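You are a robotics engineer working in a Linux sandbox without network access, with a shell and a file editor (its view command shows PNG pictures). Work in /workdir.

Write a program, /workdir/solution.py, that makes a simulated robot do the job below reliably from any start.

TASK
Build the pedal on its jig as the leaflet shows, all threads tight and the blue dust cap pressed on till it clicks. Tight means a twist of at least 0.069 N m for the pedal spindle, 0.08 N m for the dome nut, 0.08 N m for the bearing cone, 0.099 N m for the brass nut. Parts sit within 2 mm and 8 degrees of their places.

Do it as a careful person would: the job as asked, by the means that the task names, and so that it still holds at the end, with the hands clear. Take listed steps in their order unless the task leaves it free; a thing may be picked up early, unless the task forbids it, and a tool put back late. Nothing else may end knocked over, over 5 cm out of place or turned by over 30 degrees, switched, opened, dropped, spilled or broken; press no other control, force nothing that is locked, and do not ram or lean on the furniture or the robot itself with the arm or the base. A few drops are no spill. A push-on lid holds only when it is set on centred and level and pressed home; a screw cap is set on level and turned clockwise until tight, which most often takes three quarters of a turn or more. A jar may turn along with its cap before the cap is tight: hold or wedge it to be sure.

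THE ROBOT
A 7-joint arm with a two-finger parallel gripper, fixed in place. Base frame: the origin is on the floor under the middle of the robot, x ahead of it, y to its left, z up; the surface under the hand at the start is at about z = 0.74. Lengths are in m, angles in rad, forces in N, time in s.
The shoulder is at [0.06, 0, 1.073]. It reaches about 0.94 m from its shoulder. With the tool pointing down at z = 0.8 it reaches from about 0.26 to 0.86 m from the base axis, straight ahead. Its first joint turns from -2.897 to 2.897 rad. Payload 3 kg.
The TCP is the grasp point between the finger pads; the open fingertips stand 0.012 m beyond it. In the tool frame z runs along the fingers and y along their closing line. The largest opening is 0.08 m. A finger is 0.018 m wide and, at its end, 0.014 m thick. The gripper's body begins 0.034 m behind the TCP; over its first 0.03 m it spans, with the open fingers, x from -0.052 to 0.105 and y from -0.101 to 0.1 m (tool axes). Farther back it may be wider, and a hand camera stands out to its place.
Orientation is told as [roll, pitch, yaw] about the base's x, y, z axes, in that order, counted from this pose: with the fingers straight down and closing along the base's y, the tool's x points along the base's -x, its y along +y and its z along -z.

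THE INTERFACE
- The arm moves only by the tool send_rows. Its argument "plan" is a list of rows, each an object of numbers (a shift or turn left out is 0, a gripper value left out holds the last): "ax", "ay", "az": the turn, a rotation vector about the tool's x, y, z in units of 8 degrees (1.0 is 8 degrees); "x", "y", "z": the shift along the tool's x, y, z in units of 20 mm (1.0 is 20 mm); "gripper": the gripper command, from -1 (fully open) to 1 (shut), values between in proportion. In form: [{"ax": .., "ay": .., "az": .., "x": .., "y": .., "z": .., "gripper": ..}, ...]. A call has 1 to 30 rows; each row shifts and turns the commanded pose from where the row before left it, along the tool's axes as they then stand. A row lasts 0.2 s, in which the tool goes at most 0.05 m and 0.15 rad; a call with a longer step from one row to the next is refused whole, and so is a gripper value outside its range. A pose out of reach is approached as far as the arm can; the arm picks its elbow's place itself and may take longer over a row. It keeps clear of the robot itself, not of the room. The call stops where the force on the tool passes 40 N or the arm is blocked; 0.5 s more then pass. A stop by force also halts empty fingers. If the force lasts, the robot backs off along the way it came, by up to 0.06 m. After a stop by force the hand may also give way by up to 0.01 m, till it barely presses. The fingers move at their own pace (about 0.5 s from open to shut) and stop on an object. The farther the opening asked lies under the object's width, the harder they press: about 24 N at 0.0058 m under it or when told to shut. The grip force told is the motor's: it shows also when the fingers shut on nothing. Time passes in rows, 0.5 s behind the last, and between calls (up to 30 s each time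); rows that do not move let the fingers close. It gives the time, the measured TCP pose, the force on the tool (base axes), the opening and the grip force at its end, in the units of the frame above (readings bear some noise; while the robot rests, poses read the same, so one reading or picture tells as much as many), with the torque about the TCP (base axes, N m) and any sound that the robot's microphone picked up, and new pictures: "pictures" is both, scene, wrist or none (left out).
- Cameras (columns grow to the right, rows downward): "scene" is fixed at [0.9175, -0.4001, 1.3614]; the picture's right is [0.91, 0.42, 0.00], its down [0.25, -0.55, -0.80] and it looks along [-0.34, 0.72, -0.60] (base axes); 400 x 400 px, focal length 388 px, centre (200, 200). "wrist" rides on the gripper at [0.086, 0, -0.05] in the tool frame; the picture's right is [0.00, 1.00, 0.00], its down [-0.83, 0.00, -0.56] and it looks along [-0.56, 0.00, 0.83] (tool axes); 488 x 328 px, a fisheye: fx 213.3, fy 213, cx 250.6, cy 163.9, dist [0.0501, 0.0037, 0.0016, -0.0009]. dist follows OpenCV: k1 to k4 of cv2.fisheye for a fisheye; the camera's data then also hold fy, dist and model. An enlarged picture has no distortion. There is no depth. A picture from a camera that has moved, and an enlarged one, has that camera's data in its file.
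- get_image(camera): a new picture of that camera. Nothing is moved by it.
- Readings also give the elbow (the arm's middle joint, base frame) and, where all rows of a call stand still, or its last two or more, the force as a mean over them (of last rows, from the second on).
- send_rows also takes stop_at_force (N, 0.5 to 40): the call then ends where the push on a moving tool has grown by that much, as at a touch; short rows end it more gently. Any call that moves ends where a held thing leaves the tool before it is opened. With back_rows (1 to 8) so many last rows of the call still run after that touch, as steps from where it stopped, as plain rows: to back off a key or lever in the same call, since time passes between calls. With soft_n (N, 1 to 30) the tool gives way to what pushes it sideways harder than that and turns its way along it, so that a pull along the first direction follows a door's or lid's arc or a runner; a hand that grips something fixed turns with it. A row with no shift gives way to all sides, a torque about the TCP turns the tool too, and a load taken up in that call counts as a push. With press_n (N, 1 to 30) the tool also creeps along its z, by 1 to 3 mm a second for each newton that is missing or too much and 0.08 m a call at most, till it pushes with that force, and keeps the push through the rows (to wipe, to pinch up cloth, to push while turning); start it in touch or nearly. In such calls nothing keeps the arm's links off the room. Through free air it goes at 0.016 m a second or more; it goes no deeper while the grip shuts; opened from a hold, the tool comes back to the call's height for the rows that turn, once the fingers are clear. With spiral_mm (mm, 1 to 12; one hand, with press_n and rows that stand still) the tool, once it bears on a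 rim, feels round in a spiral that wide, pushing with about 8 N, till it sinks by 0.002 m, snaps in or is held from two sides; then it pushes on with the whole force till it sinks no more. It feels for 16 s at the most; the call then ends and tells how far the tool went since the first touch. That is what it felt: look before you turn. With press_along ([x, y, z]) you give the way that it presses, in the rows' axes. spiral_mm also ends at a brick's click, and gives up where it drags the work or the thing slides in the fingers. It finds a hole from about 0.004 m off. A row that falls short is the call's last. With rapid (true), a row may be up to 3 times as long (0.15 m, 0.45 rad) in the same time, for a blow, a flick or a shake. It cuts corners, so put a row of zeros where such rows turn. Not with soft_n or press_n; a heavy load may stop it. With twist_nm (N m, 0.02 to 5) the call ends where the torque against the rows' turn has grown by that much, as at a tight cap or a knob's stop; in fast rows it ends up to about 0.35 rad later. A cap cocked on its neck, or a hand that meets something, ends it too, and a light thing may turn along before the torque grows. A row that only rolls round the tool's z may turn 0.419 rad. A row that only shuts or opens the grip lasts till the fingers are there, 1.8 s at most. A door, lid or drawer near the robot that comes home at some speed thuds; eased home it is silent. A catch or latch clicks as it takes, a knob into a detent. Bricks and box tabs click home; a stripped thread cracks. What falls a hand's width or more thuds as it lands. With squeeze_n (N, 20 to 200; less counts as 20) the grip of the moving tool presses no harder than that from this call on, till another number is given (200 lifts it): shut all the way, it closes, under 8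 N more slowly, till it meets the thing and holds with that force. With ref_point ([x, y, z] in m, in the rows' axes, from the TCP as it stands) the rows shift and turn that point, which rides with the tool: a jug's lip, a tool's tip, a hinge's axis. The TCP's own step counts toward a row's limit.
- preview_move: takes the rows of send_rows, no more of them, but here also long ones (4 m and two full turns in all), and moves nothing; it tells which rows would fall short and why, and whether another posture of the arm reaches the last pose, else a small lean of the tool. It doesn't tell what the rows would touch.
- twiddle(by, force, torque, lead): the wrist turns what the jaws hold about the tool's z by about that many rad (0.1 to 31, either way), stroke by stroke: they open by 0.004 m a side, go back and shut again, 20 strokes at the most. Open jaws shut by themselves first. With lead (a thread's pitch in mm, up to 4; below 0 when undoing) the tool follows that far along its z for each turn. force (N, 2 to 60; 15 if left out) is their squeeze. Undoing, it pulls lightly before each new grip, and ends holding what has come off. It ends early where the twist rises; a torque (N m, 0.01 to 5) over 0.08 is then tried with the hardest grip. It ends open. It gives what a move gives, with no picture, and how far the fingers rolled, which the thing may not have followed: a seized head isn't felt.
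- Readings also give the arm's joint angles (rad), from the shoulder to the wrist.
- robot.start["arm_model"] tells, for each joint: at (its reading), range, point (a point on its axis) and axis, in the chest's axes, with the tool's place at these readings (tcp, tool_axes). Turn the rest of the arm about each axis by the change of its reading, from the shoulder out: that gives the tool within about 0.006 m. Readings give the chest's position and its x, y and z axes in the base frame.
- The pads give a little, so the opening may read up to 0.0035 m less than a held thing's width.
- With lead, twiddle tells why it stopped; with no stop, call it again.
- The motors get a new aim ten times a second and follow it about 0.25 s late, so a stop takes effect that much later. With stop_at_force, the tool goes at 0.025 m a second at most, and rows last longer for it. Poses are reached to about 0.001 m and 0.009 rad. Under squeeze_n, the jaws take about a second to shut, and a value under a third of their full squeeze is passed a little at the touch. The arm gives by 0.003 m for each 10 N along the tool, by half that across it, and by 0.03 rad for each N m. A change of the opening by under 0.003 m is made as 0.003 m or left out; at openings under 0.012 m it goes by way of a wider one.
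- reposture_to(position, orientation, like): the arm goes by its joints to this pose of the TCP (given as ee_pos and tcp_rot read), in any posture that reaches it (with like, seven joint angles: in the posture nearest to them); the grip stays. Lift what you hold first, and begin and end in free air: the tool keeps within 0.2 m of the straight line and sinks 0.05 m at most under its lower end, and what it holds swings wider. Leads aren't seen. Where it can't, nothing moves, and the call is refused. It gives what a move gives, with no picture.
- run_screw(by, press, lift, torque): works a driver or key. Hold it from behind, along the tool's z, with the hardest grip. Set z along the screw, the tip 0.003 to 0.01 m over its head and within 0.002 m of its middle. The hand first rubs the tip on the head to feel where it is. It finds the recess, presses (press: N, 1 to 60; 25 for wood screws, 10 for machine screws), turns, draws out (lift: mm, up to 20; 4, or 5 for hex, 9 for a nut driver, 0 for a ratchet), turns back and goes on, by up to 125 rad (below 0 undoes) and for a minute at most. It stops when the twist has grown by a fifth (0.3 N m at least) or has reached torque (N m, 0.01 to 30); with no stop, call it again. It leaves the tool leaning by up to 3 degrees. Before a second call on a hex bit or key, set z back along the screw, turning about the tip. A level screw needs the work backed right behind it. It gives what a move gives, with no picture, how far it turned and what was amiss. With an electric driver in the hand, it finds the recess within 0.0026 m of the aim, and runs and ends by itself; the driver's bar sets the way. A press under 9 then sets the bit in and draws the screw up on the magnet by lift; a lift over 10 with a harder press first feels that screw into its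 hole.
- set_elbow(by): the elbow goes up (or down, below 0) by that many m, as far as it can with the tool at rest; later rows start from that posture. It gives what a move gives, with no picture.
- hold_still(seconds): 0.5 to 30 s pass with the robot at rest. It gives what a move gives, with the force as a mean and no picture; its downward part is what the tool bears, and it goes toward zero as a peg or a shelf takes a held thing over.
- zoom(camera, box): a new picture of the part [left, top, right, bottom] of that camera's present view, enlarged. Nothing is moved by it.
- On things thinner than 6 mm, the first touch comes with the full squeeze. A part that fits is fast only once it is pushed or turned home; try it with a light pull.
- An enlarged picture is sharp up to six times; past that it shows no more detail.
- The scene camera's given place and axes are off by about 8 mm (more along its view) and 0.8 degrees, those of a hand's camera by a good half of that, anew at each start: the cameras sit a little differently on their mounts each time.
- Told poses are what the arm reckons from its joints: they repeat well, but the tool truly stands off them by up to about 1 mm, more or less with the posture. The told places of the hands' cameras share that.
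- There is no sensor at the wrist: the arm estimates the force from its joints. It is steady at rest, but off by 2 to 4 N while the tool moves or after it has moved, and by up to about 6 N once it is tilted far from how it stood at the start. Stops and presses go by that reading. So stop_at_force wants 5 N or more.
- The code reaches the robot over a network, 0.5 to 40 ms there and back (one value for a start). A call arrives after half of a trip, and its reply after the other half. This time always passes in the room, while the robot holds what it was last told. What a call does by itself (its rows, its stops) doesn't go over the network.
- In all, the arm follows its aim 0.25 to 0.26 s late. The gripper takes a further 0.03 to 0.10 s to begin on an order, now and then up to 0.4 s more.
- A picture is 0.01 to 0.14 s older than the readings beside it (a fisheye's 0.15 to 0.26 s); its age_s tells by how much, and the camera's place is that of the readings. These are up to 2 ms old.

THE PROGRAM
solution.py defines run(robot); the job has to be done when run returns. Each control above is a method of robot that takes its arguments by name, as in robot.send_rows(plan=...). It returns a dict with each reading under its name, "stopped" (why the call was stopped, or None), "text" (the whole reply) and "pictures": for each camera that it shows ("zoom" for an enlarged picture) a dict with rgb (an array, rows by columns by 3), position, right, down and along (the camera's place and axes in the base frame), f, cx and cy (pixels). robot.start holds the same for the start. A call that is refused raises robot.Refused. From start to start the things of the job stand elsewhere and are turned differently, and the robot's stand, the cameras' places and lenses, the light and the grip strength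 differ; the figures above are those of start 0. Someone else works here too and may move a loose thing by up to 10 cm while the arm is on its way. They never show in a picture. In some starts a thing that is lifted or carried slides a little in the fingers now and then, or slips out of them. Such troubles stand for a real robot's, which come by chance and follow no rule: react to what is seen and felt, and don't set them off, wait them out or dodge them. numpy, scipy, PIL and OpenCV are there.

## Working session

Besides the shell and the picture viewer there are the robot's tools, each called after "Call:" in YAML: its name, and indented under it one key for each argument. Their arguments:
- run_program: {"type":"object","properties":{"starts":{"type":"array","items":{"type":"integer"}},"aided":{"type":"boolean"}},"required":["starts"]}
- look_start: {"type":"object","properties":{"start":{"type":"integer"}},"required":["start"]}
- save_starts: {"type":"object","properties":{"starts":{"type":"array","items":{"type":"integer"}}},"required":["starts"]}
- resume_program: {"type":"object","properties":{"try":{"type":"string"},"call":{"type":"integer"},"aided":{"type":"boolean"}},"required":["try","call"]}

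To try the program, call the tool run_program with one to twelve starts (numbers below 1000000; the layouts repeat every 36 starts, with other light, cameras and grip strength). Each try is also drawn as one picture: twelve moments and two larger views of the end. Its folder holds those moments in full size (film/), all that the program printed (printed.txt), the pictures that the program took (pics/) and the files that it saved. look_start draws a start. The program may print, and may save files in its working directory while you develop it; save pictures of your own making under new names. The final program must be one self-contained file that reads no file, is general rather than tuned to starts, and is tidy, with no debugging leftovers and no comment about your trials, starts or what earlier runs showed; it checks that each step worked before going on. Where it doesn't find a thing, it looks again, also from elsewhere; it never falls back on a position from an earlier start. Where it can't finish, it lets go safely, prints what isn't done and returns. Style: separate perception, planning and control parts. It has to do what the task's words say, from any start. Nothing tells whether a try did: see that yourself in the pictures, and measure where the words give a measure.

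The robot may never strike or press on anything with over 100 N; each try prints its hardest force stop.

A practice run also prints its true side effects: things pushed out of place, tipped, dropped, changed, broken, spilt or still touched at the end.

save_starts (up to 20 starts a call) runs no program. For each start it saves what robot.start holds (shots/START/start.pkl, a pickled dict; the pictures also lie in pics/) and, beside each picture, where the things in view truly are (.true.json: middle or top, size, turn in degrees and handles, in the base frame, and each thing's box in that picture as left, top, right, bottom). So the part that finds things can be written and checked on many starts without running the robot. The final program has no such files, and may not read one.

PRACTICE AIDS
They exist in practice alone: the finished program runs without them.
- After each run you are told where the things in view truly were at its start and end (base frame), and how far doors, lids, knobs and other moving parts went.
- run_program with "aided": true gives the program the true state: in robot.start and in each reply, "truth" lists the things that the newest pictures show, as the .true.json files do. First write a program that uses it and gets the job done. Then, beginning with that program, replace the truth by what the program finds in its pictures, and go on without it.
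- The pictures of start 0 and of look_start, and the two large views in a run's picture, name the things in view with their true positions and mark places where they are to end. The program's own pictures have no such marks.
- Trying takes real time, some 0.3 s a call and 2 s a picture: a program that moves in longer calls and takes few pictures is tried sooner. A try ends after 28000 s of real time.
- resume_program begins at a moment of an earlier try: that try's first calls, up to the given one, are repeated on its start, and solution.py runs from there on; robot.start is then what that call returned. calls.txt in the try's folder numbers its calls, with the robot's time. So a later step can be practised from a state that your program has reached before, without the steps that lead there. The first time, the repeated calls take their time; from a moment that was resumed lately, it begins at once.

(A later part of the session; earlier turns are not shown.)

```bash
cd /workdir; cat src/38_close.py src/32_fit.py src/40_kin.py
```

```text
FINE = (1.5, 1, 0.7, 0.5, 0.35)     # mm within which edges are sought, round by round
DOUBT = 0.09    # by how much an unexpected pose has to fit better than the expected one


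def polish(world, part, pose, views):
    """Refines a part's pose, taking it to rest flat on something unless the views speak against that.

    Gives the likeness, the pose and whether it rests so.
    """
    others, shape = world.bodies([part]), part.shape
    free = fit_pose(shape, pose, views, (2, 2, 2, 5, 5, 8), others, FINE)
    results = [(likeness(part.kind, free, views, others)[0] - DOUBT, free, False)]
    for guess in (pose, free):
        flat = world.settled(part, guess, views[-1].pose.p - guess(shape.centre))
        if flat:
            flat = fit_pose(shape, flat, views, (2, 2, 0.8, 0.2, 0.2, 8), others, FINE)
            results.append((likeness(part.kind, flat, views, others)[0], flat, True))
    return max(results, key=rating)


def examine(world, part, views):
    """Finds a part in near views of the place where it was; gives what `polish` gives."""
    guesses, found, eye = [part.pose], [part.pose], views[0].pose.p
    if world.on_peg(part, 0.03):
        found.append(find_on_peg(world, part, views)[1])
    if not world.on_peg(part):
        guesses += resting_poses(part.kind, eye, unit(part.centre - eye), world)
    found.append(search(part.kind, views, guesses, 5 * MM, world.bodies([part]))[1])
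    return max((polish(world, part, pose, views) for pose in found), key=rating)


def measure_hold(kind, hold, contact, views, others):
    """How a part sits in the jaws now, given how it sat and the point at which they touch it."""
    shape, tool = kind.shape, views[0].tool

    def fitted(pose, spread, prior):
        pose = fit_pose(shape, pose, views, spread, others, FINE, prior, tool.R, contact)
        return edge_support(shape, pose, views, others)[0], pose

    expected = tool @ hold
    firm = fitted(expected, (0.3, 0.15, 0.4, 0.5, 0.8, 0.5), expected)
    matcher = Matcher(kind, views[:1], expected(shape.centre), 0.012, max(MM, shape.radius / 40), others)
    slides = matcher.step * lattice(0, 0, math.ceil(0.012 / matcher.step))
    tilted = [expected.turned(angle * DEG * tool.R[:, 1], expected(contact)) for angle in range(-45, 46, 3)]
    guess = max((matcher.best(pose, slides) for pose in tilted), key=rating)[1]
    slid = fitted(guess, (1.5, 0.15, 5, 0.5, 15, 0.5), expected)
    return tool.inv() @ (slid if slid[0] > firm[0] + DOUBT else firm)[1]


def measure_seat(world, step, view, others):
    """How well a near view shows the mouth of a step's mate, and the step's entry pose as it shows there."""
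    mate, seat = world.mate(step), world.seat(step, step.entry)
    play = 1.5 * MM * (lattice(2, 1, 0) @ seat.R.T if step.x else lattice(0, 0, 0))
    spread = (1, 1, 0.05, 0.3, 0.3, 3 if mate in world.built else 0.1)
    fits = [fit_pose(mate.shape, mate.pose.shifted(shift), [view], spread, others, FINE, pivot=mate.pose.inv()(seat.p))
            for shift in play]
    support, seen = max(((edge_support(mate.shape, pose, [view], others)[0], pose) for pose in fits), key=rating)
    seen = seen @ mate.pose.inv() @ seat
    return support, upright([*seen.p[:2], seat.p[2]], seen.yaw) if support > LIKELY else seat


def find_in_line(world, part, step, views, expected):
    """Looks for a part on the line of its seat: upright at about the expected height, unless the views
    speak against that. Gives the likeness and the pose."""
    kind, shape, others, seat = part.kind, part.shape, world.bodies([part]), world.seat(step, expected)
    yaws = [Pose(R=rot(angle * DEG * Z)) for angle in ((0, 15, 30, 45) if kind.period == 60 else (0,))]

    def fitted(pose, spread):
        pose = fit_pose(shape, pose, views, spread, others, FINE)
        return likeness(kind, pose, views, others)[0], pose

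    if step.thread or step.snaps:
        near = [fitted(seat.shifted(rise * MM * Z) @ yaw, (0.1, 0.1, 1.5, 0.3, 0.3, 10))
                for yaw in yaws for rise in (-1, 0, 1)]
    else:
        play = 1.5 * MM * lattice(1 if step.x else 0, 0, 0) @ seat.R.T
        near = [fitted(seat.shifted(shift), (1, 1, 0.03, *[1 if step.x else 0.1] * 2, 5)) for shift in play]
    span = (step.entry + 3 - step.seat) * MM
    matcher = Matcher(kind, views, world.seat(step)(shape.centre) + span / 2 * Z, span, MM, others)
    bases = [world.seat(step).shifted(share * span * Z) @ yaw for share in steps(span, 8 * MM) for yaw in yaws]
    guesses = sorted((matcher.best(base, MM * lattice(3, 3, 4)) for base in bases), key=rating)[-2:]
    far = [fitted(matcher.climb(*guess, 6 * DEG)[1], (1.5, 1.5, 2, 8, 8, 10)) for guess in guesses]
    return max(near + [(score - DOUBT, pose) for score, pose in far if world.height(pose) > step.seat - 1], key=rating)
def robust(residuals, reach):
    return 1 / (1 + (residuals / (0.35 * reach)) ** 2) ** 2


def measure_edges(view, shape, pose, reach, others=(), raw=False):
    """Compares the shape's edges with the picture's.

    Gives for each edge point its place, the direction in which a shift would show, how far
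    along that the picture's edge lies (metres) and how much that edge can be trusted.
    """
    if raw:
        points, tangents = shape.edges[:, :3], shape.edges[:, 3:]
        keep = view.inside(view.project(pose(points)))
        points, tangents = points[keep], tangents[keep]
    else:
        points, tangents = visible_contour(view, shape, pose, others)
    if len(points) < 4:
        return None
    points = pose(points)
    pixels, normals = image_normals(view, points, tangents @ pose.R.T)
    gradient = np.stack([((view.project(points + 1e-5 * e) - pixels) * normals).sum(1) for e in (X, Y, Z)], 1)
    scale = np.linalg.norm(gradient, axis=1) / 1e-5
    offset, strength = find_edges(view, pixels, normals, max(1.5, reach * np.median(scale)))
    return points, unit(gradient), offset / scale, edge_weight(strength), 1 / np.median(scale)


def fit_pose(shape, pose, views, spread, others=(), reaches=(3, 2, 1.3, 0.8, 0.5, 0.35), prior=None,
             axes=None, pivot=None, slack=0.15 * MM):
    """Moves a pose until the shape's edges lie on those of the pictures.

    `spread` holds the prior's deviations (three in mm, three in degrees) along `axes`, and
    `pivot` is the point of the shape that they refer to. Each view may be off by `slack`.
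    """
    prior = prior or pose
    axes = np.eye(3) if axes is None else axes
    pivot = shape.centre if pivot is None else pivot
    frame = np.kron(np.eye(2), axes)
    stiffness = frame @ np.diag(1 / (np.array(spread) * np.repeat([MM, DEG], 3)) ** 2) @ frame.T
    for reach in np.array(reaches) * MM:
        centre = pose(pivot)
        found = [m for m in (measure_edges(view, shape, pose, reach, others) for view in views) if m]
        drift = np.r_[centre - prior(pivot), rotvec(pose.R @ prior.R.T)]
        jacobians = [np.hstack([m[1], np.cross(m[0] - centre, m[1])]) for m in found]
        step, shifts = np.zeros(6), np.zeros((len(found), 3))
        for rounds in range(6):
            H, g, blocks = stiffness.copy(), -stiffness @ drift, []
            for (_, _, offset, trust, pixel), J, shift in zip(found, jacobians, shifts):
                width = max(reach, 1.5 * pixel) * (2 if rounds == 0 else 1)
                noise = max(0.5 * pixel, 0.06 * MM, 0.12 * reach)
                w = trust * robust(offset - J @ step - J[:, :3] @ shift, width) * min(1, 60 / len(J)) / noise ** 2
                Hv, gv = J.T @ (J * w[:, None]), J.T @ (w * offset)
                inverse = np.linalg.inv(Hv[:3, :3] + np.eye(3) / slack ** 2)
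                H += Hv - Hv[:, :3] @ inverse @ Hv[:3]
                g += gv - Hv[:, :3] @ inverse @ gv[:3]
                blocks.append((inverse, Hv, gv))
            step = np.linalg.solve(H, g)
            shifts = np.array([inverse @ (gv[:3] - Hv[:3] @ step) for inverse, Hv, gv in blocks]).reshape(-1, 3)
        pose = pose.turned(step[3:], centre).shifted(step[:3])
    return pose


def edge_support(shape, pose, views, others=()):
    """The share of the shape's visible edges that the pictures confirm, and how many were tried.

    Edges of each direction have a say, so that one long straight edge proves little.
    """
    good, total = np.zeros((2, len(views), 4))
    for i, view in enumerate(views):
        found = measure_edges(view, shape, pose, 0.8 * MM, others)
        if found:
            _, ways, offset, trust, pixel = found
            across = ways @ view.pose.R[:, :2] @ [1, 1j]
            bins = np.round((np.angle(across) - np.angle(np.sum(across ** 2)) / 2) * 4 / math.pi).astype(int) % 4
            hits = np.minimum(1, 2.5 * trust) * np.exp(-0.5 * (offset / max(0.3 * MM, 0.7 * pixel)) ** 2)
            good[i], total[i] = np.bincount(bins, hits, 4), np.bincount(bins, minlength=4)
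    return np.sum(good / np.sqrt(np.maximum(total, 1))) / max(np.sqrt(total).sum(), 1), total.sum()


class Calibration:
    """How the wrist camera truly sits on the hand, and the offsets of the joints' readings."""

    PRIOR = np.r_[4 * MM, 4 * MM, 6 * MM, [0.6 * DEG] * 3, [0.001] * 5]

    def __init__(self, kinematics):
        self.kinematics = kinematics
        self.values = np.zeros(11)

    @property
    def camera(self):
        return Pose(self.values[:3], rot(self.values[3:6]))

    def arm(self, joints):
        """The transform from the told frame to the true one in this posture."""
        points, axes = self.kinematics.axes(joints)
        turns = axes[1:6] * self.values[6:, None]
        return Pose(np.cross(points[1:6], turns).sum(0), rot(turns.sum(0)))

    def apply(self, view):
        view.pose = self.arm(view.joints) @ view.told @ self.camera @ view.swivel
        back = (CAMERA_MOUNT @ self.camera @ view.swivel).inv()
        view.tool = view.pose @ back
        view.hand = [(PALM, back)] + [(FINGERS[s], back @ Pose(s * view.opening / 2 * Y)) for s in FINGERS]

    def solve(self, jig, jig_views, finger_views):
        """Fits the calibration and the jig's pose to views of the jig and of the fingers."""
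        rows = []
        for view in jig_views:
            matcher = Matcher(JIG, [view], jig(JIG.shape.centre), 0.02, 2 * MM)
            shift = matcher.best(jig, 1.5 * MM * lattice(13, 13, 0))[1].p - jig.p
            found = measure_edges(view, JIG.shape, jig, MM)
            if found:
                points, ways, _, trust, pixel = found
                rows.append(self._rows(view, (points, ways, ways @ shift, np.ones_like(trust), pixel), jig, 20 * MM))
        level = jig.p[2]
        jig = self._adjust(jig, rows, 20 * MM, level)
        for i, reach in enumerate(np.array([3, 2, 1.3, 0.8, 1.5, 1, 0.7, 0.5, 0.35, 0.3]) * MM):
            rows = []
            for view in jig_views + finger_views * (i > 3):
                self.apply(view)
                of_jig = any(view is v for v in jig_views)
                targets = [(JIG.shape, jig)] if of_jig else [(s, view.pose @ p) for s, p in view.hand[1:]]
                for shape, pose in targets:
                    found = measure_edges(view, shape, pose, reach, raw=not of_jig)
                    if found:
                        rows.append(self._rows(view, found, jig if of_jig else None, reach))
            jig = self._adjust(jig, rows, reach, level)
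        for view in jig_views + finger_views:
            self.apply(view)
        return jig

    def _adjust(self, jig, rows, reach, level):
        stiffness = np.diag(1 / np.r_[self.PRIOR, 20 * MM, 20 * MM, MM, 0.1] ** 2)
        step, shifts = np.zeros(15), np.zeros((len(rows), 3))
        for rounds in range(6):
            H, g, blocks = stiffness.copy(), -stiffness @ np.r_[self.values, 0, 0, jig.p[2] - level, 0], []
            for (J, S, offset, weight, slack), shift in zip(rows, shifts):
                w = weight * robust(offset - J @ step - S @ shift, reach * (2 if rounds == 0 else 1))
                cross = S.T @ (J * w[:, None])
                inverse = np.linalg.inv(S.T @ (S * w[:, None]) + np.eye(3) / slack ** 2)
                own = S.T @ (w * offset)
                H += J.T @ (J * w[:, None]) - cross.T @ inverse @ cross
                g += J.T @ (w * offset) - cross.T @ inverse @ own
                blocks.append((inverse, cross, own))
            step = np.linalg.solve(H, g)
            shifts = np.array([inverse @ (own - cross @ step) for inverse, cross, own in blocks])
        self.values += step[:11]
        return jig.turned(step[14] * Z).shifted(step[11:14])

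    def _rows(self, view, found, jig, reach):
        points, ways, offset, trust, pixel = found
        J = np.zeros((len(points), 15))
        J[:, :3] = -ways @ view.pose.R
        J[:, 3:6] = -np.cross(points - view.pose.p, ways) @ view.pose.R
        if jig is not None:
            for k, (point, axis) in enumerate(list(zip(*self.kinematics.axes(view.joints)))[1:6]):
                J[:, 6 + k] = -np.cross(points - point, ways) @ axis
            J[:, 11:14] = ways
            J[:, 14] = np.cross(points - jig.p, ways)[:, 2]
        weight = trust * min(1, 60 / len(points)) / max(0.5 * pixel, 0.06 * MM, 0.12 * reach) ** 2
        return J, ways, offset, weight, (0.05 if jig is None else 0.15) * MM


class Eye:
    """Takes calibrated pictures."""

    def __init__(self, robot, arm):
        self.robot, self.arm = robot, arm
        self.calibration = arm.calibration
        picture = (robot.start.get('pictures') or {}).get('wrist')
        self.lens = View(picture or robot.get_image(camera='wrist')['pictures']['wrist'])

    def _wrap(self, picture):
        view = View(picture)
        view.joints, view.opening = self.arm.joints, self.arm.opening
        self.calibration.apply(view)
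        return view

    def camera_at(self, tool):
        return tool @ CAMERA_MOUNT @ self.calibration.camera

    def wide(self):
        self.arm.settle()
        return self._wrap(self.robot.get_image(camera='wrist')['pictures']['wrist'])

    def window(self, points, tool):
        """The square of the wide picture that holds the points, or None if they lie outside it."""
        pixels = self.lens.project(np.atleast_2d(points), self.camera_at(tool))
        low, high = np.maximum(pixels.min(0), 0), np.minimum(pixels.max(0), self.lens.size)
        if (high < low).any():
            return None
        half = np.clip((high - low).max() / 2, 28, 125)
        centre = np.clip((low + high) / 2, half, self.lens.size - half)
        return [float(x) for x in (*(centre - half), *(centre + half))]

    def close(self, points, margin=6 * MM):
        """An enlarged picture of the points and their surroundings, or None if they are out of view."""
        self.arm.settle()
        around = margin * np.vstack([np.eye(3), -np.eye(3)])
        window = self.window((np.atleast_2d(points)[:, None] + around).reshape(-1, 3), self.arm.pose)
        if window is None:
            return None
        view = self._wrap(self.robot.zoom(camera='wrist', box=window)['pictures']['zoom'])
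        self.arm.sighted(view.tool)
        return view

    def panorama(self, frame, span, pixel=0.5 * MM):
        """Joins enlarged pictures into one that looks straight down on a rectangle of the bench."""
        wide = self.wide()
        eye, R = wide.pose.p, frame.R * [1, -1, -1]
        size = np.round(np.array(span) / pixel).astype(int)
        centre = size / 2 - ((frame.p - eye) @ R)[:2] / pixel
        total = np.zeros((size[1], size[0], 4), np.float32)
        view = View(dict(rgb=total[..., :3], position=eye, right=R[:, 0], down=R[:, 1], along=R[:, 2],
                         f=(eye[2] - frame.p[2]) / pixel, cx=centre[0], cy=centre[1]))
        cuts = [steps(length, 0.31) * n for length, n in zip(span, size)]
        for xs, ys in itertools.product(*[zip(cut, cut[1:]) for cut in cuts]):
            corners = np.array(list(itertools.product(xs, ys)))
            tile = self.close(view.on_level(corners, frame.p[2]), 12 * MM)
            if tile is None:
                continue
            probes = np.stack(np.meshgrid(*[np.linspace(10, n - 10, 30) for n in tile.size]), -1)
            seen = wide.project(tile.pose.p + tile.rays(probes))
            gains = sample(wide.rgb, seen).sum(2) / (sample(tile.rgb, probes).sum(2) + 1.0)
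            fade = [np.clip(np.minimum(np.arange(n), np.arange(n)[::-1]) / 40, 0, 1) for n in tile.size[::-1]]
            layer = np.dstack([tile.rgb * np.median(gains), np.ones(tile.size[::-1])]) * np.outer(*fade)[..., None]
            source = tile.project(view.on_level(corners, frame.p[2]))
            warp = cv2.getPerspectiveTransform(np.float32(source - 0.5), np.float32(corners - 0.5))
            total += cv2.warpPerspective(layer.astype(np.float32), warp, tuple(map(int, size)))
        view.rgb = np.clip(total[..., :3] / np.maximum(total[..., 3:], 1e-6), 0, 255).astype(np.uint8)
        view.told, view.joints, view.opening = wide.told, wide.joints, wide.opening
        view.swivel = wide.pose.inv() @ view.pose
        self.calibration.apply(view)
        return view

# ----------------------------------------------------------------------------------------------
# Planning
# ----------------------------------------------------------------------------------------------

DOWN = np.diag([-1.0, 1.0, -1.0])


def tool_axes(yaw, lean=0.0):
    """The tool's axes with the camera facing `yaw` and the fingers leaning that way by `lean`."""
    return rot(yaw * Z) @ rot(-lean * Y) @ DOWN


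def facing(tool):
    """The heading in which the hand's camera looks."""
    return heading(np.cross(tool.R[:, 1], Z))


class Kinematics:
    def __init__(self, start):
        model = start['arm_model']
        chest = Pose(start['chest position'], np.array(start['chest axes'], float).T)
        self.zero = np.array(model['at'], float)
        self.limits = np.array(model['range'], float)
        self.points = chest(np.array(model['point'], float))
        self.directions = unit(np.array(model['axis'], float)) @ chest.R.T
        self.tool = chest @ Pose(model['tcp'], Rotation.from_matrix(np.array(model['tool_axes']).T).as_matrix())
        self.shoulder = self.points[0]

    def chain(self, joints):
        """Point and direction of each joint's axis, and the tool's pose."""
        R, p = np.eye(3), np.zeros(3)
        points, axes = np.empty((7, 3)), np.empty((7, 3))
        for i, angle in enumerate(joints - self.zero):
            points[i], axes[i] = R @ self.points[i] + p, R @ self.directions[i]
            R = R @ rot(self.directions[i] * angle)
            p = points[i] - R @ self.points[i]
        return points, axes, Pose(p, R) @ self.tool

    def axes(self, joints):
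        return self.chain(joints)[:2]

    def solve(self, target, seed, tidy=0.0, rounds=40):
        """Joint angles near the seed that reach the target, or None. `tidy` pulls the elbow upright."""
        q = np.array(seed, float)
        low, high = self.limits[:, 0] + 0.06, self.limits[:, 1] - 0.06
        low[3] = max(low[3], 0.56)
        for i in range(rounds):
            points, axes, tool = self.chain(q)
            error = np.r_[target.p - tool.p, 0.3 * cv2.Rodrigues(target.R @ tool.R.T)[0].ravel()]
            pull = np.zeros(7)
            pull[2] = -tidy * q[2] if i < 10 else 0
            if error @ error < 1e-8 and abs(pull[2]) < 0.01:
                return q
            J = np.vstack([np.cross(axes, tool.p - points).T, 0.3 * axes.T])
            for _ in range(3):
                inverse = J.T @ np.linalg.inv(J @ J.T + 1e-4 * np.eye(6))
                step = inverse @ (error - J @ pull) + pull
                stuck = ((q <= low) & (step < 0)) | ((q >= high) & (step > 0))
                if not stuck.any():
                    break
                J[:, stuck], pull[stuck] = 0, 0
            q = np.clip(q + step * min(1, 0.5 / max(np.abs(step).max(), 1e-9)), low, high)
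        return None

    def within_reach(self, target):
        """A quick test that is a little too generous."""
        flange = target.p - 0.207 * target.R[:, 2] - self.shoulder
        axial = flange @ target.R[:, 2]
        return math.hypot(axial, math.sqrt(max(flange @ flange - axial ** 2, 0)) - 0.088) < 0.7185

    def posture(self, target):
        """An elbow-up posture for the target, or None."""
        if not self.within_reach(target):
            return None
        wrist = target.p - 0.207 * target.R[:, 2] - self.shoulder
        bearing, span = heading(wrist), np.clip(np.hypot(*wrist[:2]), 0.35, 0.8)
        lift, bend = np.interp(span, [0.4, 0.6, 0.8], [0.1, 0.55, 1.2]), np.interp(span, [0.4, 0.6, 0.8], [2.5, 1.9, 0.7])
        roll = wrap(bearing - facing(target) + 0.785) - 0.785
        for swing in (0.0, 0.8, -0.8):
            seed = np.clip([bearing - swing, lift, swing, bend, 0, math.pi - lift - bend, roll], *self.limits.T)
            q = self.solve(target, seed, 0.5 if swing == 0 else 0.0)
            if q is not None:
                return q
        return None

    def follow(self, joints, poses):
        """The postures in which the arm passes through the poses, or None if it cannot."""
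        postures = []
        for pose in poses:
            q = self.solve(pose, joints, rounds=12)
            if q is None or np.abs(q - joints).max() > 0.7:
                return None
            postures.append(q)
            joints = q
        return postures
```

```bash
cd /workdir; cat src/34_search.py; cat dev/trace.py; cat dev/c.py; cat dev/mk.sh dev/lg.sh
```

```text
LIKELY, SURE = 0.3, 0.42    # likenesses from which a thing counts as found, and as found beyond doubt


class Matcher:
    """Scores rough poses of one kind of thing against the edges and colours of several views."""

    WAYS = 8

    def __init__(self, kind, views, centre, span, step, others=()):
        self.kind, self.step, self.others = kind, step, others
        self.maps = []
        around = centre + (kind.shape.radius + span) * np.array(list(itertools.product((-1, 1), (-1, 1), (0,))))
        around = np.vstack([around, centre + kind.shape.radius * Z])
        for view in views:
            if view.inside(view.project(centre), -0.5 * span * view.scale(centre)):
                part = view.crop(around, 0.01, step / 3)
                if part is not None:
                    self.maps.append((part, self._cues(part, step * part.scale(centre))))

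    def _cues(self, view, cell):
        """Nearness to an edge of each direction, and to the right colour."""
        dx, dy = (cv2.Sobel(view.tone, cv2.CV_32F, *order) / 8 for order in ((1, 0), (0, 1)))
        xx, xy, yy = (dx * dx).sum(2), (dx * dy).sum(2), (dy * dy).sum(2)
        slopes = [np.sqrt(np.abs(c * c * xx + 2 * c * s * xy + s * s * yy))
                  for c, s, _ in map(along, np.arange(self.WAYS) * math.pi / self.WAYS)]
        reach = np.ones((2 * max(1, round(cell / 3)) + 1,) * 2, np.uint8)
        cues = []
        for k, slope in enumerate(slopes):
            edge = np.clip((slope - 1.5 * slopes[k - self.WAYS // 2] - 0.008) / 0.035, 0, 1).astype(np.float32)
            near = cv2.GaussianBlur(cv2.dilate(edge, reach), (0, 0), cell / 3)
            cues.append(near - 0.6 * cv2.blur(near, (int(7 * cell) | 1,) * 2))
        cues.append(cv2.GaussianBlur(np.float32(view.colours == self.kind.colour), (0, 0), cell / 2))
        return np.array(cues)

    def scores(self, pose, shifts):
        """The score of the pose under each of the shifts."""
        shape, total, weight = self.kind.shape, np.zeros(len(shifts)), 0
        centre = pose(shape.centre)
        for view, cues in self.maps:
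            points, tangents = visible_contour(view, shape, pose, self.others, most=70)
            if len(points) < 8:
                continue
            pixels, normals = image_normals(view, pose(points), tangents @ pose.R.T)
            ways = np.round(np.arctan2(normals[:, 1], normals[:, 0]) / math.pi * self.WAYS).astype(int) % self.WAYS
            core = view.project(pose(shape.core[:20]))
            core = core[view.inside(core)]
            layers = np.r_[ways, np.full(len(core), self.WAYS)]
            shares = np.r_[np.ones(len(ways)), np.full(len(core), 0.35 * len(ways) / max(len(core), 1))]
            moved = np.round(view.project(centre + shifts) - view.project(centre)).astype(np.int32)
            pixels = np.vstack([pixels, core]).astype(np.int32)
            places = (layers * view.size[1] + pixels[:, 1]) * view.size[0] + pixels[:, 0]
            total += cues.take((moved[:, 1] * view.size[0] + moved[:, 0])[:, None] + places, mode='clip') @ shares
            weight += len(ways)
        return total / (weight + 10)

    def best(self, pose, shifts):
        scores = self.scores(pose, shifts)
        return scores.max(), pose.shifted(shifts[scores.argmax()])

    def climb(self, score, pose, turn, level=False):
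        """Turns and shifts a pose step by step while its score rises."""
        shifts = self.step * lattice(2, 2, 0 if level else 2) * 0.7
        axes = [Z] if level else [*pose.R.T[:2 if not self.kind.period else 3]]
        for _ in range(6):
            centre = pose(self.kind.shape.centre)
            tried = [pose] + [pose.turned(sign * turn * axis, centre) for axis in axes for sign in (1, -1)]
            gain, better = max((self.best(p, shifts) for p in tried), key=rating)
            if gain < score + 0.004:
                break
            score, pose = gain, better
        return score, pose


def lattice(*counts):
    return np.array(list(itertools.product(*[range(-n, n + 1) for n in counts])), float)


def likeness(kind, pose, views, others=()):
    """How well the views bear out that the thing has this pose, from 0 (not at all) to about 1."""
    support, count = edge_support(kind.shape, pose, views, others)
    core = pose(kind.shape.core)
    colours = np.concatenate([view.colour_at(core[~view.hidden(core, others)]) for view in views] + [[]])
    share = np.sum(colours == kind.colour) / (np.sum(colours != UNSEEN) + 5)
    usual = 0.05 if kind.colour in (METAL, BOARD) else 0.35
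    in_view = max([np.mean(view.colour_at(core) != UNSEEN) for view in views] + [0])
    return support * count / (count + 25) * (0.55 + 0.55 * min(1, share / usual)) * min(1, in_view / 0.6), count


def crops(views, kind, pose, margin=0.012):
    parts = [view.crop(pose(kind.shape.hull), margin) for view in views]
    return [part for part in parts if part is not None]


def search_step(kind):
    return np.clip(kind.shape.radius / 18, 0.8 * MM, 7 * MM)


def attitudes(kind, ups=None):
    return list(kind.orientations(1.7 * search_step(kind) / kind.shape.radius, ups))


def resting_poses(kind, eye, sight, world):
    """The ways in which the thing can rest with its middle on a line of sight."""
    shape, poses = kind.shape, []
    point = eye + sight * (world.level + 0.012 - eye[2]) / sight[2]
    floors = world.floor(point + 0.6 * shape.radius * lattice(1, 1, 0))
    for R, floor in itertools.product(attitudes(kind), {round(floor, 2): floor for floor in floors}.values()):
        height = floor - ((shape.hull - shape.centre) @ R[2]).min()
        poses.append(Pose(eye + sight * (height - eye[2]) / sight[2] - R @ shape.centre, R))
    return poses


def search(kind, views, guesses, span, others=(), level=False):
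    """Looks for a thing within `span` of some guessed poses. Gives the likeness and the best pose."""
    shape, step = kind.shape, search_step(kind)
    middles = np.array([guess(shape.centre) for guess in guesses])
    matcher = Matcher(kind, views, middles.mean(0), span + np.ptp(middles, axis=0).max() / 2, step,
                      [] if shape.radius > 0.03 else others)
    shifts = step * lattice(*[math.ceil(span / step)] * 2, 0)
    found = sorted((matcher.best(guess, shifts) for guess in guesses), key=lambda item: -item[0])
    distinct = found[:1]
    for score, pose in found:
        if score > 0.75 * found[0][0] and not any(alike(kind, pose, other, 0.35) for _, other in distinct):
            distinct.append((score, pose))
            if len(distinct) == (2 if level else 5):
                break
    results = []
    for score, pose in distinct:
        _, pose = matcher.climb(score, pose, 1.7 * step / shape.radius, level)
        parts = crops(views, kind, pose)
        spread = (4, 4, 0.1, 0.05, 0.05, 5) if level else (4, 4, 4, 6, 6, 8)
        pose = fit_pose(shape, pose, parts, spread, others, np.array([1.2, 0.9, 0.6, 0.4]) * step / MM + 0.3)
        score, count = likeness(kind, pose, parts, others)
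        results.append(((score - 0.25) * count ** 0.5 * (1 + 0.05 * pose.R[2, 2]), score, pose))
    return max(results, key=rating)[1:]


def alike(kind, a, b, angle):
    """Whether two poses show the thing in about the same place and attitude."""
    if np.linalg.norm(a(kind.shape.centre) - b(kind.shape.centre)) > angle * kind.shape.radius + 2 * MM:
        return False
    if not kind.period:
        cosine = a.R[:, 2] @ b.R[:, 2]
        return (abs(cosine) if kind.reversible else cosine) > math.cos(angle)
    return min((a @ twin).gap(b)[1] for twin in kind.twins) < angle

# dev tracing by monkeypatch: log.txt, overlays o*.jpg, cases.pkl, state snapshots
def jf(w,p): 
    if p is None: return 'None'
    q=w.jig.pose.inv()@p if w.jig.pose else p
    return '(%.1f %.1f %.1f y%.1f t%.1f)'%(*(q.p*1e3),q.yaw/DEG,q.tilt/DEG)
ST={'calls':0,'t':0,'b':None}
def tlog(*a): log('%4d %3d'%(ST['t'],ST['calls']),*a)
def jpg(ims,tag):
    N[0]+=1; ims=[cv2.resize(i,(int(400*i.shape[1]/i.shape[0]),400),interpolation=cv2.INTER_AREA) for i in ims]
    cv2.imwrite('o%03d_%s.jpg'%(N[0],tag.replace(' ','_')),np.hstack(ims)[...,::-1],[1,85]); return N[0]
def ov(view,shape,pose,others=()):
    im=view.rgb.copy(); P,_=visible_contour(view,shape,pose,others)
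    for u,v in view.project(pose(P)): cv2.circle(im,(int(round((u-.5)*16)),int(round((v-.5)*16))),10,(0,255,0),-1,cv2.LINE_AA,4)
    return im
def pk(x):
    if isinstance(x,Pose): return ('P',x.p,x.R)
    if isinstance(x,View): return ('V',{k:pk(v) for k,v in x.__dict__.items() if k not in('tone','colours','busy','hand','rgb')},cv2.imencode('.jpg',x.rgb,[1,97])[1])
    if isinstance(x,list): return [pk(v) for v in x]
    return x
def wstate(w): return dict(level=w.level,table=w.table,poses=[pk(t.pose) for t in [w.jig,w.leaflet]+w.boards+w.parts],built=[w.parts.index(p) for p in w.built],cal=ST['b'].arm.calibration.values)
def case(kind,n,**kw):
    with open('cases.pkl','ab') as f: pickle.dump(dict(kind=kind,n=n,world=wstate(ST['b'].world),**{k:pk(v) for k,v in kw.items()}),f)
def wrapf(owner,name):
    def deco(f):
        old=owner[name] if isinstance(owner,dict) else getattr(owner,name)
        new=lambda *a,**k:f(old,*a,**k)
        if isinstance(owner,dict): owner[name]=new
        else: setattr(owner,name,new)
    return deco
G=globals()
STD=('time','ee_pos','tcp_rot','contact_force','ft_torque','opening','gripper_force','joint angles','elbow','chest position','chest axes',"joints allow a turn about the tool's z of",'stops so far','mean force')
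class Spy:
    def __init__(s,r): s.r=r; s.start=r.start; s.Refused=r.Refused
    def __getattr__(s,n):
        def f(**k):
            ST['calls']+=1
            try: r=getattr(s.r,n)(**k)
            except s.Refused as e: tlog('REFUSED',n,e); raise
            ST['t']=r.get('time',ST['t'])
            if n in('send_rows','twiddle','reposture_to'):
                x=[l[:110] for l in r['text'].split('\n') if l.split(':')[0] not in STD and l and not l.startswith('mean force') and not l.startswith('rows')]
                if r['stopped'] or n=='twiddle' or any('heard' in l for l in x): tlog('  *',n,'z%.1f'%((r['ee_pos'][2]-0.74)*1e3),'F',r['contact_force'],'o%.1f'%(r['opening']*1e3),' | '.join(x)[:230])
            return r
        return f
@wrapf(Trouble,'__init__')
def _(old,s,*a): old(s,*a); tlog('TROUBLE',*a,'o%.1f F%.1f'%(ST['b'].arm.opening*1e3,ST['b'].arm.squeeze))
@wrapf(G,'examine')
def _(old,w,part,views):
    p0=part.pose; t=time.process_time(); r=old(w,part,views); n=jpg([ov(v,part.shape,r[1],w.bodies([part])) for v in views],'look_'+part.name)
    case('examine',n,part=w.parts.index(part),views=views,out=r[1])
    tlog(' look #%d'%n,part.name,'s%.2f'%r[0],'flat' if r[2] else 'FREE',jf(w,r[1]),'moved %.1f'%(np.linalg.norm(r[1](part.shape.centre)-part.centre)*1e3),'%.1fs'%(time.process_time()-t)); return r
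@wrapf(Scout,'confirm')
def _(old,s,part,views):
    p0=part.pose; oldp=G['polish']; got=[]
    G['polish']=lambda *a:got.append((a[3],oldp(*a))) or got[-1][1]
    try: return old(s,part,views)
    finally:
        G['polish']=oldp; w=s.world
        if got:
            vs,r=got[0]; n=jpg([ov(vs[-1],part.shape,r[1],w.bodies([part]))],'conf_'+part.name); case('confirm',n,part=w.parts.index(part),views=vs,before=p0,out=r[1])
            tlog(' conf #%d'%n,'s%.2f'%r[0],'alone %.2f/%d'%likeness(part.kind,r[1],vs[-1:],w.bodies([part])),'flat' if r[2] else 'FREE',jf(w,r[1]),'d',np.round((r[1](part.shape.centre)-p0(part.shape.centre))*1e3,1))
@wrapf(G,'measure_hold')
def _(old,kind,hold,contact,views,others):
    h=old(kind,hold,contact,views,others); T=views[0].tool; w=ST['b'].world; n=jpg([ov(v,kind.shape,T@h,others) for v in views],'hold_'+ST['b'].hand.part.name)
    case('hold',n,part=w.parts.index(ST['b'].hand.part),step=len(w.built),views=views,hold=hold,contact=contact,out=h)
    tlog(' hold #%d'%n,'s%.2f'%edge_support(kind.shape,T@h,views,others)[0],'d',np.round((h(contact)-hold(contact))*1e3,2),np.round(rotvec(h.R@hold.R.T)/DEG,1),'o%.1f'%(views[0].opening*1e3)); return h
@wrapf(G,'measure_seat')
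def _(old,w,step,view,others):
    R_=old(w,step,view,others); r=R_[1]; s=w.seat(step,step.entry); m=w.mate(step); p=r@s.inv()@m.pose; n=jpg([ov(view,m.shape,p,others)],'seat_'+step.part)
    tlog(' seat #%d'%n,'s%.2f'%R_[0],jf(w,r),'was',jf(w,s)); return R_
@wrapf(G,'find_in_line')
def _(old,w,part,step,views,expected):
    t=time.process_time(); r=old(w,part,step,views,expected); n=jpg([ov(v,part.shape,r[1],w.bodies([part])) for v in views],'line_'+part.name)
    case('line',n,part=w.parts.index(part),step=len(w.built),views=views,expected=expected,out=r[1])
    tlog(' line #%d'%n,part.name,'s%.2f'%r[0],jf(w,r[1]),'exp %.1f'%expected,'%.1fs'%(time.process_time()-t)); return r
def pdesc(w,p):
    if p is None: return 'NONE'
    g=p.grip; f=lambda t:'f%d l%d'%(wrap(facing(t)-w.jig.pose.yaw)/DEG,np.sign(-t.R[2,0])*round(lean_of(t)/DEG))
    return 'c%.1f w%.0f pad%s pick %s o%.0f > %s z%.0f o%.0f'%(p.cost,g.width*1e3,np.round(g.hold(g.contact)[::2]*1e3).astype(int),f(p.pick.tool),p.pick.opening*1e3,f(p.place.tool),w.height(p.place.tool@g.hold),p.place.opening*1e3)
for _n in('fitting','transfer'):
    @wrapf(Planner,_n)
    def _(old,s,part,*a,_n=_n,**k):
        t=time.process_time(); r=old(s,part,*a,**k)
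        if s is ST['b'].planner: tlog(' plan',_n,part.name,pdesc(s.world,r),'%.1fs'%(time.process_time()-t))
        return r
@wrapf(Planner,'awkward')
def _(old,s): r=old(s); tlog('awkward',[p.name for p in r]); return r
@wrapf(Arm,'align')
def _(old,s,T,pt):
    c=ST['calls']; r=old(s,T,pt); tlog(' align',ST['calls']-c,np.round((s.pose(pt)-T(pt))*1e3,1),'%.1fdeg'%(s.pose.gap(T)[1]/DEG)); return r
@wrapf(Hand,'take')
def _(old,s,part,grip,top):
    old(s,part,grip,top); tlog(' took o%.1f/%.1f F%.0f'%(s.arm.opening*1e3,grip.width*1e3,s.arm.squeeze),'off',np.round((s.grip.hold(grip.contact)-grip.hold(grip.contact))*1e3,1))
@wrapf(Hand,'release')
def _(old,s,o): tlog(' release',jf(s.world,s.arm.pose@s.grip.hold)); old(s,o)
@wrapf(G,'find_parts')
def _(old,w,views,parts):
    t=time.process_time(); parts=list(parts); old(w,views,parts)
    ims=[]
    for v in views:
        im=v.rgb
        for th in w.known(): 
            v2=copy.copy(v); v2.rgb=im; im=ov(v2,th.shape,th.pose)
        ims.append(im)
    N[0]+=1; cv2.imwrite('o%03d_survey.jpg'%N[0],np.hstack([cv2.resize(i,(i.shape[1]*800//i.shape[0],800),interpolation=cv2.INTER_AREA) for i in ims])[...,::-1]); case('survey',N[0],views=views)
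    tlog('survey #%d'%N[0],'%.1fs'%(time.process_time()-t),'; '.join('%s %s'%(p.name,jf(w,p.pose)) for p in parts if not w.on_peg(p)))
@wrapf(Calibration,'solve')
def _(old,s,jig,a,b): r=old(s,jig,a,b); tlog('cal',len(a),'s%.2f'%edge_support(JIG.shape,r,a)[0],fmt(r),np.round(s.values*1e3,1)); return r
@wrapf(Builder,'perform')
def _(old,s,step):
    k=STEPS.index(step)
    if k>=LAST: raise SystemExit
    if not os.path.exists('s%d.pkl'%k): pickle.dump(dict(calls=ST['calls'],world=wstate(s.world),start={k:v for k,v in ST['start'].items() if k in('arm_model','pictures')}),open('s%d.pkl'%k,'wb'))
    tlog('== STEP',k,step.part,'real %d cpu %d'%(time.time()-T0,time.process_time())); return old(s,step)
@wrapf(Builder,'__init__')
def _(old,s,r): ST['b']=s; old(s,r)
def unpk(x):
    if isinstance(x,tuple) and len(x)==3 and isinstance(x[0],str) and x[0]=='P': return Pose(x[1],x[2])
    if isinstance(x,tuple) and len(x)==3 and isinstance(x[0],str) and x[0]=='V':
        v=View.__new__(View); v.__dict__.update({k:unpk(y) for k,y in x[1].items()}); v.rgb=cv2.imdecode(x[2],1)
        back=v.pose.inv()@v.tool; v.hand=[(PALM,back)]+[(FINGERS[s],back@Pose(s*v.opening/2*Y)) for s in FINGERS]; return v
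    if isinstance(x,list): return [unpk(y) for y in x]
    return x
def restore(w,d):
    w.level,w.table=d['level'],d['table']
    for t,p in zip([w.jig,w.leaflet]+w.boards+w.parts,d['poses']): t.pose=unpk(p)
    w.built=[w.parts[i] for i in d['built']]; return w
LAST=99; RESUME=None
@wrapf(G,'run')
def _(old,robot):
    if RESUME:
        d=pickle.load(open(RESUME,'rb')); ST['calls']=d['calls']
        for k,v in d['start'].items(): robot.start[k]=v
        def build(s):
            restore(s.world,d['world']); s.arm.calibration.values=d['world']['cal']; s.arm._read(robot.start)
            for step in STEPS[len(s.world.built):]: s.persist(functools.partial(s.perform,step),8)
        Builder.build=build
    ST['start']=robot.start
    try: old(Spy(robot))
    except SystemExit: pass
    except Exception:
        import traceback; log(traceback.format_exc()); print('CRASH')
    import resource; tlog('END real %d cpu %d rss %d'%(time.time()-T0,time.process_time(),resource.getrusage(0).ru_maxrss/1000))
import sys; sys.path.insert(0,'/workdir/dev')
from lib import *
_t=open('/workdir/dev/trace.py').read()
exec(_t[:_t.index('ST=')]); exec(_t[_t.index('def ov('):_t.index('def pk(')]); exec(_t[_t.index('def unpk'):_t.index('LAST=99')])
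def cases(run,kind=None,ns=None):
    with open(f'/workdir/runs/{run}/cases.pkl','rb') as f:
        while True:
            try: c=pickle.load(f)
            except Exception: return
            if (kind is None or c['kind']==kind) and (ns is None or c['n'] in ns):
                w=restore(World(),c['world']); d={k:unpk(v) for k,v in c.items() if k!='world'}; d['w']=w
                if 'part' in d: d['part']=w.parts[d['part']]
                if 'step' in d: d['step']=STEPS[d['step']]
                yield d
def runs(pre): return sorted(x.split('/')[-1] for x in _g.glob(f'/workdir/runs/{pre}*'))
import glob as _g
#!/bin/bash
# usage: mk.sh 'python line' -> dev solution.py (src + tracing)
cd /workdir
( cat src/*.py; echo; echo "import os,pickle,time,json"; echo "np.set_printoptions(precision=3,suppress=True,linewidth=200)"; sed -n '4,6p' dev/x.py; echo 'N=[0]; T0=time.time(); cv2.setNumThreads(1)'; cat dev/trace.py; echo "$1" ) > solution.py
python3 -m py_compile solution.py && python3 -m pyflakes solution.py 2>/dev/null | head
#!/bin/bash
# lg.sh run from-pattern n
f=/workdir/runs/$1/log.txt; n=$(grep -n -m1 -- "$2" $f | cut -d: -f1); tail -n +${n:-1} $f | head -${3:-30} | cut -c1-${4:-150}
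```

```bash
cd /workdir; cat src/12_models.py; nproc; free -g | head -2
```

```text
def plate_into(shape, z0, z1):
    """The outline that both end plates share."""
    half, side, cut, bulge = 48, 14.1, 4, 17
    shape.solid(box(96, 28.2, cut=cut), z0, box(96, 28.2, cut=cut), z1)
    shape.solid(ngon(12, bulge), z0, ngon(12, bulge), z1)
    meet, angle = math.sqrt(bulge ** 2 - side ** 2), math.asin(side / bulge) / DEG
    for z, k in itertools.product((z0, z1), (1, -1)):
        path = [(meet, -side), (half - cut, -side), (half, cut - side), (half, side - cut),
                (half - cut, side), (meet, side)]
        for a, b in zip(path, path[1:]):
            shape.line((k * a[0], a[1], z), (k * b[0], b[1], z))
        shape.circle(bulge, z, span=(k * angle, k * (180 - angle))[::k])
    return shape


def ring_shape(outer, inner, z0, z1, spacing=1.0):
    return Shape(spacing).lathe([(outer, z0), (outer, z1)]).circle(inner, z0).circle(inner, z1)


def rod_plate_shape():
    shape = plate_into(Shape(), 4.5, 7).circle(5.8, 7).lathe([(13.4, 0), (13.4, 4.5)], rims=[0]).circle(12, 0)
    for x in (-30, 30):
        shape.prism(box(5.8, 5.8, (x, 0)), 7, 75.5, lower=False)
        shape.lathe([(2.95, 75.5), (2.95, 84.8), (2, 85.8)], (x, 0), rims=[2])
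    return shape.done()


def cup_plate_shape():
    shape = plate_into(Shape(), 0, 2.5).lathe([(13.4, 2.5), (13.4, 5.8)], rims=[1]).circle(12.05, 5.8)
    for z in (0, 2.5):
        shape.circle(3.4, z, (-30, 0)).circle(3.4, z, (30, 0))
    return shape.circle(5.3, 0).done()


def block_shape():
    """The origin lies in the square hole, the slot is on the +x side and open at the top."""
    half = [(-11, -10.5), (-9.5, -12), (16.2, -12), (17.7, -10.5)]
    slot = [(17.7, -6), (15.7, -6), (15.7, -8.4), (11, -8.4)]
    mirrored = [(x, -y) for x, y in (half + slot)[::-1]]
    shape = Shape().outline(half + mirrored[4:], 0).outline(half + slot + mirrored, 69.8)
    shape.outline(box(6.8, 6.8), 0).outline(box(6.8, 6.8), 69.8)
    wall = [(10, -12), *half[2:], (17.7, -8.4), (10, -8.4)]
    pieces = [([*half[:2], (11, -12), (11, 12), *mirrored[-2:]], 69.8), (rect(10, 17.7, -9, 9), 11.2)]
    for polygon in (wall, rect(15.7, 17.7, -9, -6)):
        pieces += [(polygon, 69.8), ([(x, -y) for x, y in polygon[::-1]], 69.8)]
    for polygon, top in pieces:
        shape.solid(polygon, 0, polygon, top)
    for x, y in rect(-10.3, 17, -11.8, 11.8):
        shape.line((x, y, 0), (x, y, 69.8))
    for y in (-6, 6):
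        shape.line((17.7, y, 11.2), (17.7, y, 69.8))
    return shape.line((17.7, -6, 11.2), (17.7, 6, 11.2)).done()


def jig_shape():
    shape = Shape(2.0).solid(box(112, 74), 0, box(112, 74), 10)
    shape.lathe([(16, 10), (16, 32.3), (16, 46.3)], rims=[1, 2])
    for x, y in itertools.product((-48.8, 48.8), (-28.9, 28.9)):
        shape.prism(hexagon(10.3, (x, y)), 10, 14.4, lower=False, sides=False)
    for y in (-17.1, 17.1):
        shape.lathe([(2.45, 10), (2.45, 69.5), (0.8, 71.5)], (36, y), rims=[])
    return shape.done()


def finger_shape(side):
    """One finger in the tool's frame, with the jaws shut."""
    def across(x, near, far):
        return rect(-x, x, *sorted((side * near, side * far)))

    shape = Shape(0.7).solid(across(8.5, 0, 14.3), -5.5, across(8.4, 0, 14.3), 12)
    shape.solid(across(9.5, 13, 25), -22, across(8.8, 8, 15), -5.5)
    shape.solid(across(10.5, 9, 26), -36, across(9.5, 13, 25), -22)
    for a, b in (((8.45, 9.37, -4.5), (8.45, 9.37, 8)), ((-8.25, 1, -5.5), (-8.25, 7, -5.5)),
                 ((7.4, 1, 10.85), (7.4, 11, 10.85)), ((8.45, 14.3, -4.5), (8.45, 14.3, 8)),
                 ((7, 8, -5.5), (-8, 8, -5.5))):
        shape.line(np.multiply(a, (1, side, 1)), np.multiply(b, (1, side, 1)))
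    return shape.done(halo=0.5)


def hand_shape():
    """The hand without its fingers, in the tool's frame: palm, cable box, camera, boom and wrist."""
    shape = Shape().solid(box(56, 202), -100, box(52, 202), -34)
    shape.prism(rect(-52, -26, -24, 24), -97, -47)
    shape.solid(rect(74, 118, -22, 22), -63, rect(96, 104, -22, 22), -40)
    shape.solid(rect(84, 98, -22, 22), -87, rect(74, 118, -22, 22), -63)
    shape.prism(rect(26, 98, -14, 14), -112, -80)
    shape.prism(rect(-46, 46, -92, 46, cut=20), -145, -100)
    return shape.prism(ngon(8, 52), -270, -145).done()


def board_shape(pegs, holders=()):
    """A parts board. Each peg is its place and the radius and top of each of its steps."""
    shape = Shape(3.0).prism(box(175, 235), 0, 10, lower=False, sides=False)
    for at, *profile in pegs:
        for (r, top), foot in zip(profile, [10] + [top for _, top in profile]):
            shape.lathe([(r, foot), (r, top)], at, rims=[1])
    for at in holders:
        shape.prism(box(15, 24, at), 10, 24, lower=False)
    return shape.done()


def leaflet_shape():
    """The leaflet on its stand; the origin is the middle of its lower edge and it leans toward +y."""
    shape = Shape(8.0).solid(rect(-210, 210, 0, 160), 0, rect(-210, 210, 135, 137), 265)
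    corners = [(-210, 0, 0), (210, 0, 0), (210, 135, 265), (-210, 135, 265)]
    for a, b in zip(corners, corners[1:] + corners[:1]):
        shape.line(a, b)
    return shape.done()


def spindle_shape():
    profile = [(7, 0), (7, 12), (7.5, 12), (7.5, 19.7), (12.9, 19.7), (12.9, 21.2), (9.9, 21.2), (9.9, 25.4),
               (8.9, 26.4), (6, 26.4), (6, 29.8), (5.4, 30.6), (5.4, 105.1), (3.85, 106.7), (3.85, 127.3),
               (3.05, 128.9)]
    return Shape().lathe(profile, rims=[4, 5, 7, 8, 12, 15]).done()


def barrel_shape():
    shape = Shape().lathe([(8.5, 1.1), (8.5, 68.9)], rims=[]).circle(6, 1).circle(6, 69)
    for z in (0, 70):
        shape.circle(8.5, z).circle(7, z)
    return shape.done()


def cage_shape():
    """The brass ring, with three of its balls to rest on."""
    shape = ring_shape(10.8, 6.4, 1.25, 2.8)
    for at in ngon(3, 8.5):
        shape.solid(ngon(4, 0.5, at), 0, ngon(4, 0.5, at), 4)
    return shape.done()


def dome_nut_shape():
    shape = Shape(0.7).prism(hexagon(11), 0, 8).circle(3.05, 0)
    return shape.lathe([(5.45, 8), (4.65, 10.2), (3.55, 12)], rims=[0, 2]).done()


def cone_shape():
    shape = Shape(1.0).lathe([(7, 0), (9.75, 2), (9.75, 4.5)]).prism(hexagon(15), 4.5, 12)
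    return shape.circle(4.1, 12).circle(4.1, 0).done()

2
               total        used        free      shared  buff/cache   available
Mem:               3           0           3           0           0           3
```

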